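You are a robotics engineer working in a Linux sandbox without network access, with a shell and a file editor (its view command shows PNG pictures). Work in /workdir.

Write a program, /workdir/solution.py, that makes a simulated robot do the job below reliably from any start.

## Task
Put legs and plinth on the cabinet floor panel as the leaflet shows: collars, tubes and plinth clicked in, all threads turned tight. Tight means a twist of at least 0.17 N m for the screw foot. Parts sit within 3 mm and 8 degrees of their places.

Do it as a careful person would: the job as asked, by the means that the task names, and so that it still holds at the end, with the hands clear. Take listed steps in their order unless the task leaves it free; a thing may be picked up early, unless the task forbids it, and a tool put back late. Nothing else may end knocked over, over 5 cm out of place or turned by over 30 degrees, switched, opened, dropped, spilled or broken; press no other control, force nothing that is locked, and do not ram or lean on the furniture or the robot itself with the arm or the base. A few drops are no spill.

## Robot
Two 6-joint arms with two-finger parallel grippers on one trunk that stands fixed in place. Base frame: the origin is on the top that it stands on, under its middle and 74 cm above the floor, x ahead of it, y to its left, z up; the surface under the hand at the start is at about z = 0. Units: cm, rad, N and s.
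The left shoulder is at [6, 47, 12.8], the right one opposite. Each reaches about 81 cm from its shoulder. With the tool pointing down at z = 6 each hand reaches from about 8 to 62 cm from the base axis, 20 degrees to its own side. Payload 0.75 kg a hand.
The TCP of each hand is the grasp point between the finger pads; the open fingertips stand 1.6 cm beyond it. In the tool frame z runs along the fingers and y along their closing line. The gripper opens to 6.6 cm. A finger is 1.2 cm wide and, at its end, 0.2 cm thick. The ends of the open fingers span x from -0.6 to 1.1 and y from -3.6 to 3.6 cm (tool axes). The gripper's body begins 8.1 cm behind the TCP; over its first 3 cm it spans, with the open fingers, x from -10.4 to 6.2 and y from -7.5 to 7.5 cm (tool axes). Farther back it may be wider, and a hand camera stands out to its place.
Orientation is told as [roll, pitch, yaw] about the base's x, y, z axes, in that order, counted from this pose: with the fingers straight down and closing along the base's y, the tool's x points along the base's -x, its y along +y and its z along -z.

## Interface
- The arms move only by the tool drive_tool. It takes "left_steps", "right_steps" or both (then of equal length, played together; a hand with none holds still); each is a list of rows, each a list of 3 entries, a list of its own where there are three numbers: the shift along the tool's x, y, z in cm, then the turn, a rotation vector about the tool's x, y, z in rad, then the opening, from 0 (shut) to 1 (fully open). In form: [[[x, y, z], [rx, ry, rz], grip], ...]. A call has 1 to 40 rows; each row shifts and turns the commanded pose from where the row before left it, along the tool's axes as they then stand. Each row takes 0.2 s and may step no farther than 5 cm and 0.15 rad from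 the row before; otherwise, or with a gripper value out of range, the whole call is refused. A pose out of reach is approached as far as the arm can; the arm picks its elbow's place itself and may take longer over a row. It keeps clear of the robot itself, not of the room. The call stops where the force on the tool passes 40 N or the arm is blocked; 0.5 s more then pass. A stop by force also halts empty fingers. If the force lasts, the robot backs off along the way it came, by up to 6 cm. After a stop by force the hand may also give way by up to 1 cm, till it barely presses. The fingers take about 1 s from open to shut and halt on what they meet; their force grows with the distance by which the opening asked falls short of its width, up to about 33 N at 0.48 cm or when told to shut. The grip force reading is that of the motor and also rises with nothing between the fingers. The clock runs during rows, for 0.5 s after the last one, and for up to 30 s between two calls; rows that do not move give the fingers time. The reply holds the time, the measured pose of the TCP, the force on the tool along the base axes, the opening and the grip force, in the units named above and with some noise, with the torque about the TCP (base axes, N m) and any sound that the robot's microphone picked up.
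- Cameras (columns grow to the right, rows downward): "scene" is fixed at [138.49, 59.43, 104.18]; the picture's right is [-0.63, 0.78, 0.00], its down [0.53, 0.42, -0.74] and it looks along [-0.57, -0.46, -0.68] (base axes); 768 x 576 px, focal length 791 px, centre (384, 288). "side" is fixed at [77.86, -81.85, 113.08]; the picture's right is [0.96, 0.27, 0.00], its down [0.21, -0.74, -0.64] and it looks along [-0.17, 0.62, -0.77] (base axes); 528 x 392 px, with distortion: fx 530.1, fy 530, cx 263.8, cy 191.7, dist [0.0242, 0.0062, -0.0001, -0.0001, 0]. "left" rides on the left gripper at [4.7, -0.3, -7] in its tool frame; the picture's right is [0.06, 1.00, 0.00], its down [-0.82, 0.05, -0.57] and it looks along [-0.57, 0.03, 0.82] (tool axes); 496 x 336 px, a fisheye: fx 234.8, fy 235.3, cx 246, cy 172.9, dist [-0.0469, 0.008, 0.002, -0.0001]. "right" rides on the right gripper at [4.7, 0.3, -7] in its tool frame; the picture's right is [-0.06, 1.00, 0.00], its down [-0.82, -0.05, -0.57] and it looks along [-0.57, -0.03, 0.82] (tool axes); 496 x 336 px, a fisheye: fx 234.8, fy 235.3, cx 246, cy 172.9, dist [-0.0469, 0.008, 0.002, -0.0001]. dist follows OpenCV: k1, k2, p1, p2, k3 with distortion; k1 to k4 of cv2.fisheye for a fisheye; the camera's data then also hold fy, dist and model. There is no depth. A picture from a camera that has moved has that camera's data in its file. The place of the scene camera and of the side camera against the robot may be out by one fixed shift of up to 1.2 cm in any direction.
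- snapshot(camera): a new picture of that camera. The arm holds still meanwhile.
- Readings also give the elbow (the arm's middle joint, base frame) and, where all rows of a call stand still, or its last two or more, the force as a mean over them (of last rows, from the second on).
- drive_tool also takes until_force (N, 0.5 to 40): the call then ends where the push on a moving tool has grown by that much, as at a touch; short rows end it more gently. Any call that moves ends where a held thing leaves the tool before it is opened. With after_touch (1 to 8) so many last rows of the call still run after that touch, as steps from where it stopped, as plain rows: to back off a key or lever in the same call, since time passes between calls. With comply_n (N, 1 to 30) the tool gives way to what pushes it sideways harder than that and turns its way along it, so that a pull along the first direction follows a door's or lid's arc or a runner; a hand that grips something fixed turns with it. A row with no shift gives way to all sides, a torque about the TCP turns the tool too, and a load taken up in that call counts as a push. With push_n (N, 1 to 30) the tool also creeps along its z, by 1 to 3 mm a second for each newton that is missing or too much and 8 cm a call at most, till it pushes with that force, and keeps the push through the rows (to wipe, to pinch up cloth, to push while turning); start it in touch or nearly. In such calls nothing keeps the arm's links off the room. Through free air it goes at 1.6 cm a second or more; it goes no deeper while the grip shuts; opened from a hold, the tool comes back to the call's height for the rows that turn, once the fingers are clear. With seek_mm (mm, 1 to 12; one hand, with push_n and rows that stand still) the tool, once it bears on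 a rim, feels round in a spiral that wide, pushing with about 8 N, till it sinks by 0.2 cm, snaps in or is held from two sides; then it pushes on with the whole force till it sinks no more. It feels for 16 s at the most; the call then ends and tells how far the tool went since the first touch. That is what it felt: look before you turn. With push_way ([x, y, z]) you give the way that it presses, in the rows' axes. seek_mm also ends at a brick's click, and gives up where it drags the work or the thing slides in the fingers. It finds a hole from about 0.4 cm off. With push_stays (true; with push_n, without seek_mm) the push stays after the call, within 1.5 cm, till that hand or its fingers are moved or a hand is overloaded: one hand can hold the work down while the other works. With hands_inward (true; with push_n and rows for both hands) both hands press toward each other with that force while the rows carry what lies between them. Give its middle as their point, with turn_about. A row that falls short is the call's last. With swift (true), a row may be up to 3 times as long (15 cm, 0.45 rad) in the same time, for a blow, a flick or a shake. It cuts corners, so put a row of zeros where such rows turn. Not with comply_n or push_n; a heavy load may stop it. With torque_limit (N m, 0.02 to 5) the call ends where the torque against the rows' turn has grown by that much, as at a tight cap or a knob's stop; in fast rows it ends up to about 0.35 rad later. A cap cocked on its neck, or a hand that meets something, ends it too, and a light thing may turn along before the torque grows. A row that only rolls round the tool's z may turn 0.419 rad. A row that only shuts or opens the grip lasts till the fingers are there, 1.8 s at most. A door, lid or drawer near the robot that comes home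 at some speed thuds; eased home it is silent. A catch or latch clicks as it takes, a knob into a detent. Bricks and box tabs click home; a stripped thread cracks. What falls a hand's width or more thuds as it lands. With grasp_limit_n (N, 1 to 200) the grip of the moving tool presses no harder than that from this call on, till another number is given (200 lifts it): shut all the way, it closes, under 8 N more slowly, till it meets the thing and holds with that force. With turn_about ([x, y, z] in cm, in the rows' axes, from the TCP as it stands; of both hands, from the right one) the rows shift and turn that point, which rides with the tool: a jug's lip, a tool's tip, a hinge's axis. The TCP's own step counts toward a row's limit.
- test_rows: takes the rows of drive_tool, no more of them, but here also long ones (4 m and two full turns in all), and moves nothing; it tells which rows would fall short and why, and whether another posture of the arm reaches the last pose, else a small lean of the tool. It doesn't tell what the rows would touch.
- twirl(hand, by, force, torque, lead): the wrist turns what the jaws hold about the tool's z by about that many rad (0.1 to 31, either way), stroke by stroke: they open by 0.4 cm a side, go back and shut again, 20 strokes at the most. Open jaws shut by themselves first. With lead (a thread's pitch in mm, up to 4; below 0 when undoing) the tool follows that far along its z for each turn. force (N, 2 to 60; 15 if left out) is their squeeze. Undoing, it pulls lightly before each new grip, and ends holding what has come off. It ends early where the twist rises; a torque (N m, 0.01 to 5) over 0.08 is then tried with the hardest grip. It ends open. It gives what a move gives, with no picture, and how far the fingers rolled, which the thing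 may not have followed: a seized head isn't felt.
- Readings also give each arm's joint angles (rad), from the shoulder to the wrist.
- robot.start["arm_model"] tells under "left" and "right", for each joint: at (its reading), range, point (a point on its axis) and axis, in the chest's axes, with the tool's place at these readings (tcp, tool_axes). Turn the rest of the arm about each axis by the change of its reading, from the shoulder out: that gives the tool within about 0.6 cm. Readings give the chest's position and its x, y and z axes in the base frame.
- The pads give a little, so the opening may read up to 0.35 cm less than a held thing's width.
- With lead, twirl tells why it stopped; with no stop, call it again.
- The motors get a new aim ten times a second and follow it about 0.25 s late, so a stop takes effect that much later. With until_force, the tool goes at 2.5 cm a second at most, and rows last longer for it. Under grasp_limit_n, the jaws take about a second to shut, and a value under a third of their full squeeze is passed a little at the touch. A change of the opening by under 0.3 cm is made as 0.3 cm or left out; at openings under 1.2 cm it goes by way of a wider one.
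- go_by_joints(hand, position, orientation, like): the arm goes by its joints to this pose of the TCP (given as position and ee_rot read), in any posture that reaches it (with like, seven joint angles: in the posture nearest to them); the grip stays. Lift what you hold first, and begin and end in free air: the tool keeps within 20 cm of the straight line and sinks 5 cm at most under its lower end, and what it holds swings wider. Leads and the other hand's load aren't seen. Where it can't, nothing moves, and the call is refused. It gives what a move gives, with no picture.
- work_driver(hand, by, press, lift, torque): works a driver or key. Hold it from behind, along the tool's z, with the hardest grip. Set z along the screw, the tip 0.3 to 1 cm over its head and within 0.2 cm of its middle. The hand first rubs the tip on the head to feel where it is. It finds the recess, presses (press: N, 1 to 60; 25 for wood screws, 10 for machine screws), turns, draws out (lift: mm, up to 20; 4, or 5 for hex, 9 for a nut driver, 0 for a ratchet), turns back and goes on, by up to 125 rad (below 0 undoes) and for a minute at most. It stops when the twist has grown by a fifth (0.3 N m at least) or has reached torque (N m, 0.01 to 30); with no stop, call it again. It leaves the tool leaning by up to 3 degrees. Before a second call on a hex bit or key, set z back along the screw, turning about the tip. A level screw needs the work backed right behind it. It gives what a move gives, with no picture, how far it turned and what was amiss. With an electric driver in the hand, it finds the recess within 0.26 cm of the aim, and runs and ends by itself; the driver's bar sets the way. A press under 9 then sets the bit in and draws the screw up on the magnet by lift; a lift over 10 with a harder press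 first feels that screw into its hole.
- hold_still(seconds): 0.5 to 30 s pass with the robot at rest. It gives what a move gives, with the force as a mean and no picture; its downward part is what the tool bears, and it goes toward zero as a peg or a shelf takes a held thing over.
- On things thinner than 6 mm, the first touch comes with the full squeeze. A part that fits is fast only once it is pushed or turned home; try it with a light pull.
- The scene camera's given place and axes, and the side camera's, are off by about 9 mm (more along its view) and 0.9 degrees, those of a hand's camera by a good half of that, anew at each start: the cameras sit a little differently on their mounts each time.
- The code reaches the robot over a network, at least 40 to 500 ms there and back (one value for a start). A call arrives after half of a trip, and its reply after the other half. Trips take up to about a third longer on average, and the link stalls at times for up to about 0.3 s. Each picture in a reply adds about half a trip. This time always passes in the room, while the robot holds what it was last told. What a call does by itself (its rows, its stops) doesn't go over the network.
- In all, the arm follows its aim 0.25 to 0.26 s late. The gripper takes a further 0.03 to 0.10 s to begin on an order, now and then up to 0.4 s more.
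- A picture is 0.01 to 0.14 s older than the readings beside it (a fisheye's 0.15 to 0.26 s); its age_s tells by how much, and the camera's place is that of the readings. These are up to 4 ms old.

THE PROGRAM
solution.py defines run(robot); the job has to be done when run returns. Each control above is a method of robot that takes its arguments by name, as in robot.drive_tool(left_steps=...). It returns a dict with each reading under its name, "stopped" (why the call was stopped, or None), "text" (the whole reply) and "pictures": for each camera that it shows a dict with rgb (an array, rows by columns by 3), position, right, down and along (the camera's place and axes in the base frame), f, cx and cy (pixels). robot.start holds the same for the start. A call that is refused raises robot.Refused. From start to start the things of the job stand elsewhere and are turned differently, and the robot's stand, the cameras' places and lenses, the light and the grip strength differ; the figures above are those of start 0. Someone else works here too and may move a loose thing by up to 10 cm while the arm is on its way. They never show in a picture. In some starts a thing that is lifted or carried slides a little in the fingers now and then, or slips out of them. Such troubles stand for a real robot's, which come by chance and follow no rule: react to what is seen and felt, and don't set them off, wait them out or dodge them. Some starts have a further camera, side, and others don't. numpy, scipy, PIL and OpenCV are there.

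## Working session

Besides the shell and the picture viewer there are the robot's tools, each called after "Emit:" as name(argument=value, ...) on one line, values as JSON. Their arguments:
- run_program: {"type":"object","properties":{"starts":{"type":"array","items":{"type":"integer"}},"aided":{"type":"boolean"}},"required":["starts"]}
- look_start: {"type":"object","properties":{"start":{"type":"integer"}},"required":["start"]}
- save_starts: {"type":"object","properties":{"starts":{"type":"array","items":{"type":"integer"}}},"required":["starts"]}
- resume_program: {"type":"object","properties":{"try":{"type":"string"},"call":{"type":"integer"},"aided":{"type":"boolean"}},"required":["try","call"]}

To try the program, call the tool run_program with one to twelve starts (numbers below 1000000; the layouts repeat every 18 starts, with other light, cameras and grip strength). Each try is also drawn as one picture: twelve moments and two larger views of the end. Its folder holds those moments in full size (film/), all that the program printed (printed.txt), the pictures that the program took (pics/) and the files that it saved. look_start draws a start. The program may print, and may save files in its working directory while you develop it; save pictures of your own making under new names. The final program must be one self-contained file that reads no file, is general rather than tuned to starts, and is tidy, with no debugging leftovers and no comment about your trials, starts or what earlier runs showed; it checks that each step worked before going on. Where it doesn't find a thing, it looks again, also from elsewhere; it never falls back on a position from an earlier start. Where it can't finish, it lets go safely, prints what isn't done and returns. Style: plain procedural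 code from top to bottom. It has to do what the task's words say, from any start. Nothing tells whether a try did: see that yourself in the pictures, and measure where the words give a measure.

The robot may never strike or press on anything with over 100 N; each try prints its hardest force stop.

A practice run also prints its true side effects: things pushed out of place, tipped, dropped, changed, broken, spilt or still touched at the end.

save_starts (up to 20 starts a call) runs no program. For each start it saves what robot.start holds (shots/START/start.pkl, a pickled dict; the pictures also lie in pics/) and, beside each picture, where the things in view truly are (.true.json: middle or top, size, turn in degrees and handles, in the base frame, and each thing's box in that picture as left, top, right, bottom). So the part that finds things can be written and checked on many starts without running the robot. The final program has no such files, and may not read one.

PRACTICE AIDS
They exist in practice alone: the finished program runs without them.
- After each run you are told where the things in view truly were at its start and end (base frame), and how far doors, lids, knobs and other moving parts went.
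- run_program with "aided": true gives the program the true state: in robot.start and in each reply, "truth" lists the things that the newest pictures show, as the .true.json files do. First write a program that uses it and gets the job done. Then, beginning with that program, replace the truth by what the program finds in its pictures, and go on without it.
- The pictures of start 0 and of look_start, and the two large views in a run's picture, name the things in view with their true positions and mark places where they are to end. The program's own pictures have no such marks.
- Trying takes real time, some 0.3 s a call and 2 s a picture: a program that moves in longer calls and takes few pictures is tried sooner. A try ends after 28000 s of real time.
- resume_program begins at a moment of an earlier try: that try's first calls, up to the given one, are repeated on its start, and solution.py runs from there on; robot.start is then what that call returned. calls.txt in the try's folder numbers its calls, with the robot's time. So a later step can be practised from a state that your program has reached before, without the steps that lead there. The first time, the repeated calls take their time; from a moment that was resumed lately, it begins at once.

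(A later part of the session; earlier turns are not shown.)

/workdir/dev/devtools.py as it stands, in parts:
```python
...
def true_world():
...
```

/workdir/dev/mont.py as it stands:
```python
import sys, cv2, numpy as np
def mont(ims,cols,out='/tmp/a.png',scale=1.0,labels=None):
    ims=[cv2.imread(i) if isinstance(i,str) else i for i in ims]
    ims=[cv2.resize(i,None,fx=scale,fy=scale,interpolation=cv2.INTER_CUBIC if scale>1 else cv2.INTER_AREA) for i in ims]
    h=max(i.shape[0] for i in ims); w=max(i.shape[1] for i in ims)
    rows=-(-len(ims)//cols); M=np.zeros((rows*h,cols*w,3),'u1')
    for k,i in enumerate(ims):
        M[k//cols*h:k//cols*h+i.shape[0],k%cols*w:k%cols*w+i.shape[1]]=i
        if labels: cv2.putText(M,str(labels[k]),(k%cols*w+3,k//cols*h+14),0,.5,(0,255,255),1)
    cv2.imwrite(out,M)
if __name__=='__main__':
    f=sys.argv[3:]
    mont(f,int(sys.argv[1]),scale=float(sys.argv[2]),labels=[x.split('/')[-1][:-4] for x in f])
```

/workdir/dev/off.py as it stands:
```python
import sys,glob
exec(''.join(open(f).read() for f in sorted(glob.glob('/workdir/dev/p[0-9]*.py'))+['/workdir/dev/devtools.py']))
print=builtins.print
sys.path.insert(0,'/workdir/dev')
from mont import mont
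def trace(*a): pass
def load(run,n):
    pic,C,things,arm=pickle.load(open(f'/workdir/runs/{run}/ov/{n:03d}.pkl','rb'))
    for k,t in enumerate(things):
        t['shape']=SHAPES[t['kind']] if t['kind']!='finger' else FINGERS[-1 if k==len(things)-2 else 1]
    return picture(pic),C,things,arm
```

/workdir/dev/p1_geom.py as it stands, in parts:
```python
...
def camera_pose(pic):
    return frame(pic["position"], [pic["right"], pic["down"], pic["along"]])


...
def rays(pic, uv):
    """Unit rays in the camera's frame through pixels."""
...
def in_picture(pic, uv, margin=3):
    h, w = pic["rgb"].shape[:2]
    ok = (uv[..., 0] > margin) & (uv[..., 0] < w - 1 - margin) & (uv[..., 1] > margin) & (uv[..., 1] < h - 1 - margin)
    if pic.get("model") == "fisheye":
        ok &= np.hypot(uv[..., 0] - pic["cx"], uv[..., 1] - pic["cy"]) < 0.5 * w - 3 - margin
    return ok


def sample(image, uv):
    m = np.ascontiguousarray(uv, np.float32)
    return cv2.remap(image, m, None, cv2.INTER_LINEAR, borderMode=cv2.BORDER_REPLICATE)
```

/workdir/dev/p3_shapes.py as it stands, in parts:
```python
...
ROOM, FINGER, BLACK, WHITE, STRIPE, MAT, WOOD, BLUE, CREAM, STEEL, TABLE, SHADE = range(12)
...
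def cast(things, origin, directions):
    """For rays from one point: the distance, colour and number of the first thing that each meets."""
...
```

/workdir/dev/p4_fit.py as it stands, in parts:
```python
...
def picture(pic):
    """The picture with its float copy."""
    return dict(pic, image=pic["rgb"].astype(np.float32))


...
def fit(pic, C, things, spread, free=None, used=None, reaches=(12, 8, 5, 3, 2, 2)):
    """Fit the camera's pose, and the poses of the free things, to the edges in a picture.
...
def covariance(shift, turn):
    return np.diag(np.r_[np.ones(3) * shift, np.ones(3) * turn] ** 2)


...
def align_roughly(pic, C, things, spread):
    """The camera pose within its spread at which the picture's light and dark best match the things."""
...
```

View /tmp/a.png

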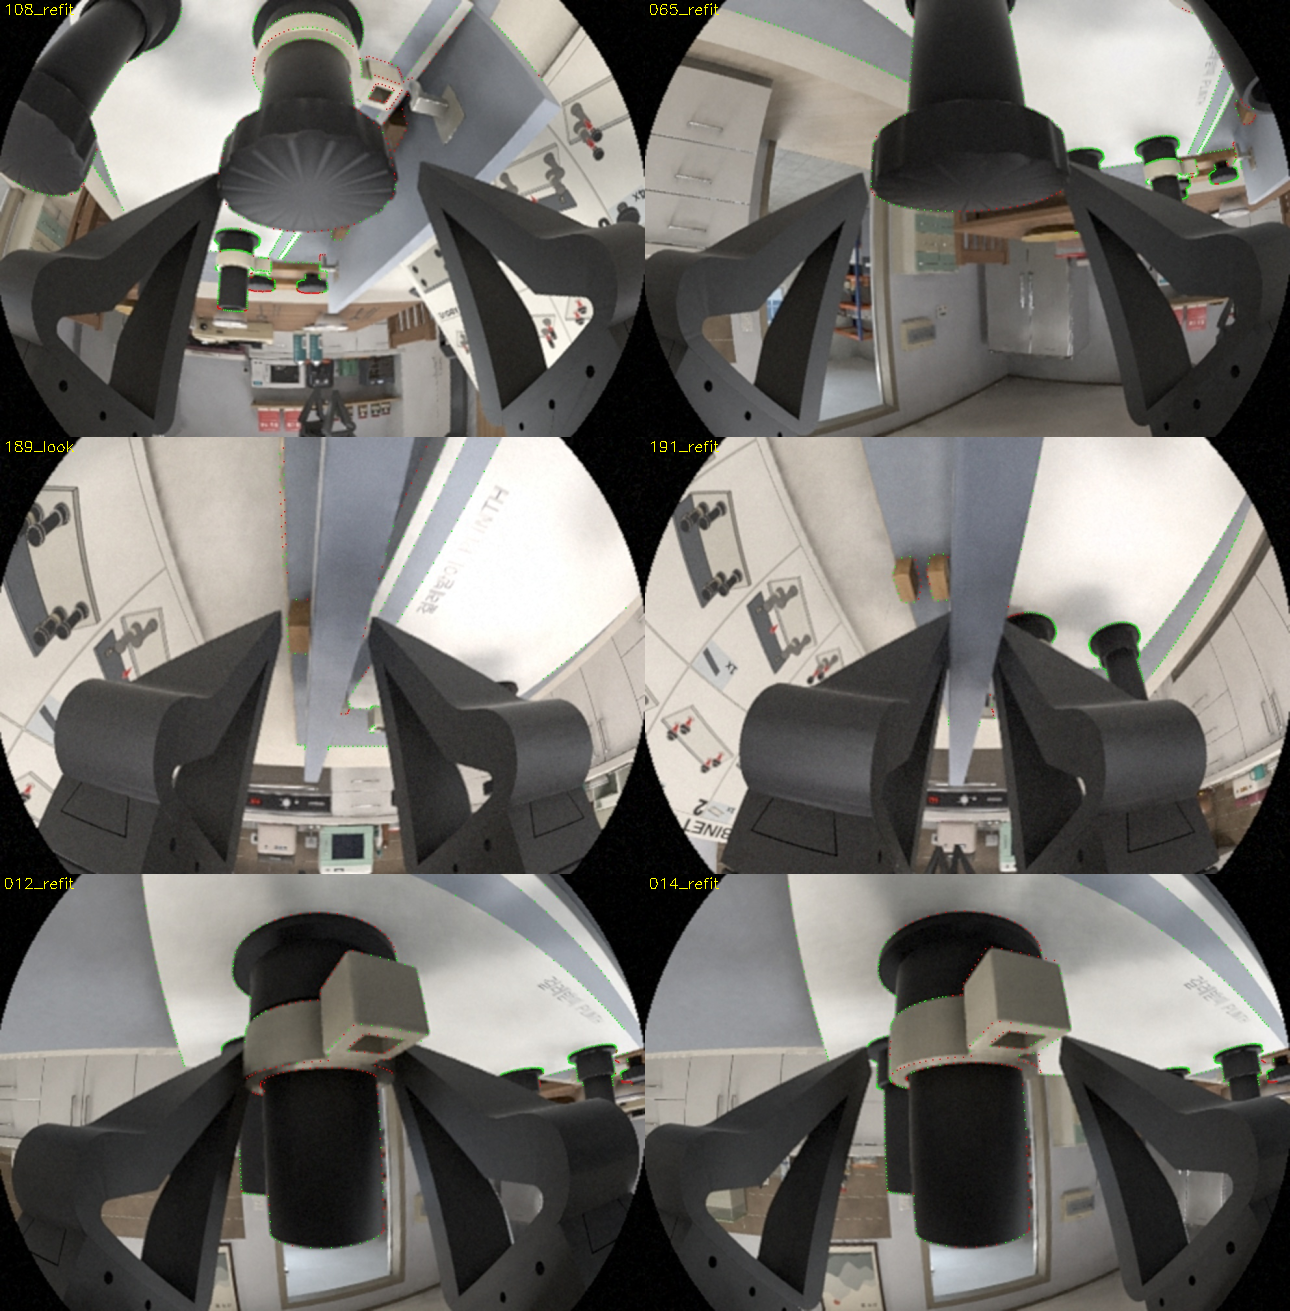

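```bash
cd /workdir; cat > dev/t5.py <<'E'
exec(open('/workdir/dev/off.py').read())
def tones(pic,C,things):
    h,w=pic['rgb'].shape[:2]
    uv=np.stack(np.meshgrid(np.arange(4,w,6.),np.arange(4,h,6.)),-1)
    col=cast(things,C[:3,3],rays(pic,uv.reshape(-1,2))@C[:3,:3].T)[1].reshape(uv.shape[:2]); im=sample(pic['image'],uv)
    out=[]
    for c in (BLACK,MAT,WHITE,CREAM):
        m=(col==c)&in_picture(pic,uv)
        if c!=CREAM: m=cv2.erode(m.astype('u1'),np.ones((3,3)))>0
        out.append(np.median(im[m],0).astype(int) if m.sum()>5 else None)
    return out
for run in ('018_start1','018_start2','018_start3','018_start4','018_start7','018_start12','017_start5'):
    print(run)
    for n in (1,2,3,4,5,7,30,60):
        try: pic,C,things,arm=load(run,n)
        except Exception as e: continue
        print('  ',n,arm and arm['hand'],C[:3,3].round(),*tones(pic,C,things))
for s in [0,1,2,3,4,5,6,7,8,9,10,11,12,13,14,15,16,17,41,58,77,100,213,999,4321,27182,31337,55555,123456]:
    st=pickle.load(open(f'/workdir/shots/{s}/start.pkl','rb')); pic=picture(st['pictures']['scene']); W=true_world()
    C=align_roughly(pic,camera_pose(pic),[dict(t) for t in W],covariance(1.2,.015)) if 0 else camera_pose(pic)
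    C,_,seen=fit(pic,C,W,covariance(1.2,.02),reaches=(24,16,12,8,5,3,2,2))
    print(s,C[:3,3].round(),int(pic['f']),pic['rgb'].shape[:2],'side' in st['pictures'],round(seen[:,1].sum()/seen[:,0].sum(),2),*tones(pic,C,W))
E
timeout 550 python3 dev/t5.py
```

```text
018_start1
   1 left [45. 18. 22.] None [102 115 126] [234 246 251] [201 204 194]
   2 left [38. 35. 29.] [43 46 50] [114 128 140] [235 247 253] [185 190 182]
   3 right [ 47. -18.  22.] [22 25 27] [108 120 132] [242 251 252] None
   4 right [ 40. -25.  28.] [22 25 27] [123 135 150] [251 255 255] None
   5 right [ 36. -33.  12.] [18 19 20] [114 127 140] None None
   7 right [ 36. -32.   6.] [17 18 18] [ 80  90 100] None None
   30 right [ 54. -23.  19.] [21 24 27] [117 129 143] [247 249 250] None
   60 right [ 53. -33.  12.] [21 22 24] [119 131 145] [234 235 236] None
018_start2
   1 left [46. 18. 22.] [20 20 21] [102 107 114] [221 216 215] [212 201 183]
   2 left [39. 35. 28.] [45 45 47] [129 133 142] [250 246 245] [214 201 187]
   3 right [ 46. -18.  22.] [22 22 24] [111 117 125] [249 250 248] None
   4 right [ 40. -25.  28.] [25 25 26] [134 140 150] [255 255 255] None
   5 right [ 36. -32.  13.] [19 19 19] [121 127 135] None None
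   7 right [ 36. -32.   7.] [21 21 21] [108 113 122] None None
   30 left [49. 22. 12.] [12 11 13] [119 121 129] [192 189 188] [205 193 175]
   60 left [58. 22. 17.] [18 17 17] [110 112 120] [165 161 159] None
018_start3
   1 left [47. 18. 21.] None [113 116 121] [254 251 241] [222 214 195]
   2 left [39. 35. 28.] [57 56 57] [152 156 161] [255 255 255] [248 242 221]
   3 right [ 46. -18.  21.] [21 21 21] [107 110 114] [241 239 230] None
   4 right [ 39. -25.  28.] [20 20 20] [111 114 118] [225 223 215] None
   5 right [ 36. -32.  14.] [17 17 16] [109 111 115] None None
   7 right [ 36. -32.   8.] [14 13 13] [90 93 97] None None
   30 left [49. 22. 13.] [15 14 15] [124 127 131] [222 221 213] [214 204 180]
   60 right [ 35. -34.  18.] [20 19 19] [124 127 131] [236 234 231] None
018_start4
   1 left [46. 18. 21.] None [105 116 131] [232 239 243] [207 206 197]
   2 left [39. 35. 28.] [38 39 43] [106 116 129] [222 230 236] [190 189 180]
   3 right [ 45. -19.  23.] [18 20 24] [ 98 111 127] [228 241 252] None
   4 right [ 39. -25.  30.] [24 26 29] [128 142 161] [255 255 255] None
   5 right [ 35. -33.  14.] [23 24 26] [131 145 165] None None
   7 right [ 35. -33.   8.] [18 20 22] [104 118 134] None None
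   30 right [ 38. -24.  21.] [22 25 28] [137 153 172] [250 255 255] None
   60 left [46.  5. 15.] [20 21 24] [ 82  90 101] [198 204 210] None
018_start7
   1 left [45. 18. 22.] None [86 91 93] [220 218 206] [194 186 162]
   2 left [39. 35. 29.] [40 40 40] [111 116 118] [242 240 226] [201 196 174]
   3 right [ 45. -18.  23.] [16 16 17] [88 92 92] [201 202 191] None
   4 right [ 39. -25.  29.] [20 21 20] [109 114 115] [225 227 214] None
   5 right [ 35. -32.  15.] [15 15 14] [92 96 97] None None
   7 right [ 35. -32.   9.] [11 11 10] [75 79 80] None None
   30 left [48. 23. 12.] [10  9  9] [114 118 119] [206 205 194] [204 197 172]
   60 right [ 48. -13.  11.] [10 11 10] [116 120 121] [199 200 186] None
018_start12
   1 left [45. 19. 22.] [24 22 23] [118 120 125] [254 250 242] [237 223 199]
   2 left [38. 35. 29.] [50 48 50] [138 140 147] [255 254 255] [242 231 212]
   3 right [ 46. -18.  22.] [13 13 13] [89 91 95] [198 195 188] None
   4 right [ 39. -25.  29.] [17 16 16] [105 106 110] [216 212 204] None
   5 right [ 36. -32.  14.] [16 16 15] [108 109 113] None None
   7 right [ 36. -32.   8.] [14 14 13] [89 89 93] None None
   30 left [46.  5. 10.] [15 14 15] [106 106 110] [237 230 224] None
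   60 left [45.  6. 19.] [27 27 29] [123 122 126] [254 251 243] None
017_start5
   1 left [45. 19. 22.] None [ 91  99 105] [202 208 204] [195 193 174]
   2 left [38. 35. 29.] [42 43 45] [117 126 133] [223 227 225] [195 193 178]
   3 right [ 45. -18.  22.] [18 18 18] [ 98 101 103] [223 219 209] None
   4 right [ 39. -25.  29.] [23 23 23] [125 128 131] [255 249 241] None
   5 right [ 35. -33.  13.] [20 19 18] [119 121 124] None None
   7 right [49. -5. 12.] [8 8 8] [78 81 84] [181 179 171] None
0 [138.  58. 104.] 791 (576, 768) True 0.98 [30 50 64] [146 228 254] [255 255 255] [245 255 255]
1 [106. -92.  85.] 562 (576, 768) True 0.92 [24 25 28] [139 149 166] [255 255 255] None
2 [ 90. -52.  81.] 651 (576, 768) True 0.95 [17 17 18] [105 110 116] [249 245 239] [244 235 216]
3 [90. 65. 82.] 592 (576, 768) True 0.91 [39 37 39] [126 130 136] [238 233 228] [233 220 200]
4 [84. 51. 90.] 550 (576, 768) True 0.97 [44 45 47] [143 149 159] [255 253 243] [254 247 230]
5 [ 90. -40.  90.] 589 (576, 768) True 0.94 [19 19 21] [107 113 119] [234 233 233] None
6 [74. 78. 72.] 605 (576, 768) True 0.94 [43 43 44] [134 141 148] [248 249 245] [238 232 208]
7 [ 99. -52.  74.] 718 (576, 768) True 0.95 [15 15 15] [102 106 108] [228 227 216] [231 225 204]
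8 [113.  83. 101.] 791 (576, 768) True 0.92 [44 44 46] [149 155 164] [255 255 255] [255 255 240]
9 [117. -73.  96.] 537 (576, 768) True 0.92 [17 16 20] [119 129 141] [237 236 235] [245 243 241]
10 [ 99. -66. 116.] 791 (576, 768) True 0.95 [19 20 24] [115 130 147] [255 255 255] [255 255 255]
11 [87. 57. 88.] 561 (576, 768) True 0.91 [44 43 41] [150 152 155] [251 254 254] [255 255 230]
12 [ 78. -64.  74.] 688 (576, 768) True 0.95 [23 22 22] [120 120 122] [255 255 252] [255 245 224]
13 [ 87. -99.  83.] 597 (576, 768) True 0.86 [22 21 19] [132 134 139] [255 255 255] None
14 [ 80. -53.  85.] 654 (576, 768) True 0.95 [16 17 19] [106 114 125] [255 255 255] [255 255 255]
15 [ 95. -49.  85.] 622 (576, 768) True 0.95 [18 19 21] [110 125 139] [253 255 255] [255 255 255]
16 [101. 102.  83.] 791 (576, 768) True 0.95 [46 44 45] [147 148 153] [254 244 240] [255 245 221]
17 [ 87.  46. 106.] 474 (576, 768) True 0.89 None [132 140 154] [233 235 246] [232 233 225]
41 [ 86. -61.  76.] 626 (576, 768) True 0.93 [23 22 21] [130 130 130] [238 241 243] [231 228 218]
58 [109. -57. 110.] 791 (576, 768) True 0.93 [16 15 15] [106 106 110] [251 242 233] [254 249 229]
77 [96. 45. 93.] 574 (576, 768) True 0.96 [42 42 45] [133 139 148] [253 253 252] [241 235 215]
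100 [107. -77. 100.] 791 (576, 768) True 0.95 [24 26 28] [136 150 162] [255 255 255] [255 255 255]
213 [105.  66. 124.] 791 (576, 768) True 0.95 [39 40 42] [132 142 147] [241 245 241] [244 243 218]
999 [ 99. -95.  85.] 567 (576, 768) True 0.9 [18 16 18] [119 126 135] [249 249 255] None
4321 [ 88. -59.  76.] 706 (576, 768) True 0.93 [16 16 17] [105 111 120] [254 254 253] [255 253 240]
27182 [79. 70. 84.] 577 (576, 768) True 0.94 [47 47 49] [143 152 161] [255 255 255] [255 255 237]
31337 [122. -70.  95.] 531 (576, 768) True 0.93 [14 15 16] [119 125 132] [238 237 236] None
55555 [69. 62. 88.] 545 (576, 768) True 0.92 [44 41 40] [138 137 137] [254 249 234] [248 235 206]
123456 [103.  98.  93.] 791 (576, 768) True 0.93 [46 46 50] [148 156 170] [255 255 255] [255 255 246]
```

```bash
cd /workdir; cat > dev/t6.py <<'E'
import pickle,glob,numpy as np,sys,cv2
sys.path.insert(0,'/workdir/dev')
from mont import mont
rows=[]
for f in glob.glob('/workdir/shots/*/start.pkl'):
    st=pickle.load(open(f,'rb')); s=f.split('/')[-2]
    for c,p in st['pictures'].items():
        im=p['rgb'].astype(float); m=im.mean(2)>12
        mean=im[m].mean(0)
        rows.append((s,c,mean.mean(),np.log(mean[2]/mean[0]),(im.min(2)>250)[m].mean(),p['rgb'][...,::-1]))
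hand=[r for r in rows if r[1] in('left','right')]
for k,name in ((2,'mean'),(3,'cast'),(4,'sat')):
    v=sorted(hand,key=lambda r:r[k]); print(name,[(r[0],r[1][0],round(r[k],2)) for r in v[:3]+v[-4:]])
pick=[sorted(hand,key=lambda r:r[k])[i] for k,i in ((2,0),(2,1),(2,-1),(2,-2),(3,0),(3,-1),(3,-2),(4,-1),(4,-2))]
mont([np.ascontiguousarray(r[5]) for r in pick],3,scale=.8,labels=[r[0]+r[1] for r in pick])
E
python3 dev/t6.py
```

```text
mean [('7', 'r', np.float64(102.48)), ('14', 'r', np.float64(106.57)), ('58', 'r', np.float64(108.54)), ('21', 'l', np.float64(153.9)), ('4321', 'l', np.float64(159.06)), ('100', 'l', np.float64(163.77)), ('58', 'l', np.float64(189.13))]
cast [('41', 'l', np.float64(-0.29)), ('812345', 'l', np.float64(-0.27)), ('13', 'l', np.float64(-0.25)), ('10', 'r', np.float64(0.05)), ('15', 'l', np.float64(0.06)), ('8', 'r', np.float64(0.06)), ('0', 'l', np.float64(0.07))]
sat [('3', 'r', np.float64(0.0)), ('23', 'l', np.float64(0.0)), ('8', 'r', np.float64(0.0)), ('4321', 'l', np.float64(0.1)), ('213', 'l', np.float64(0.11)), ('100', 'l', np.float64(0.13)), ('58', 'l', np.float64(0.48))]
```

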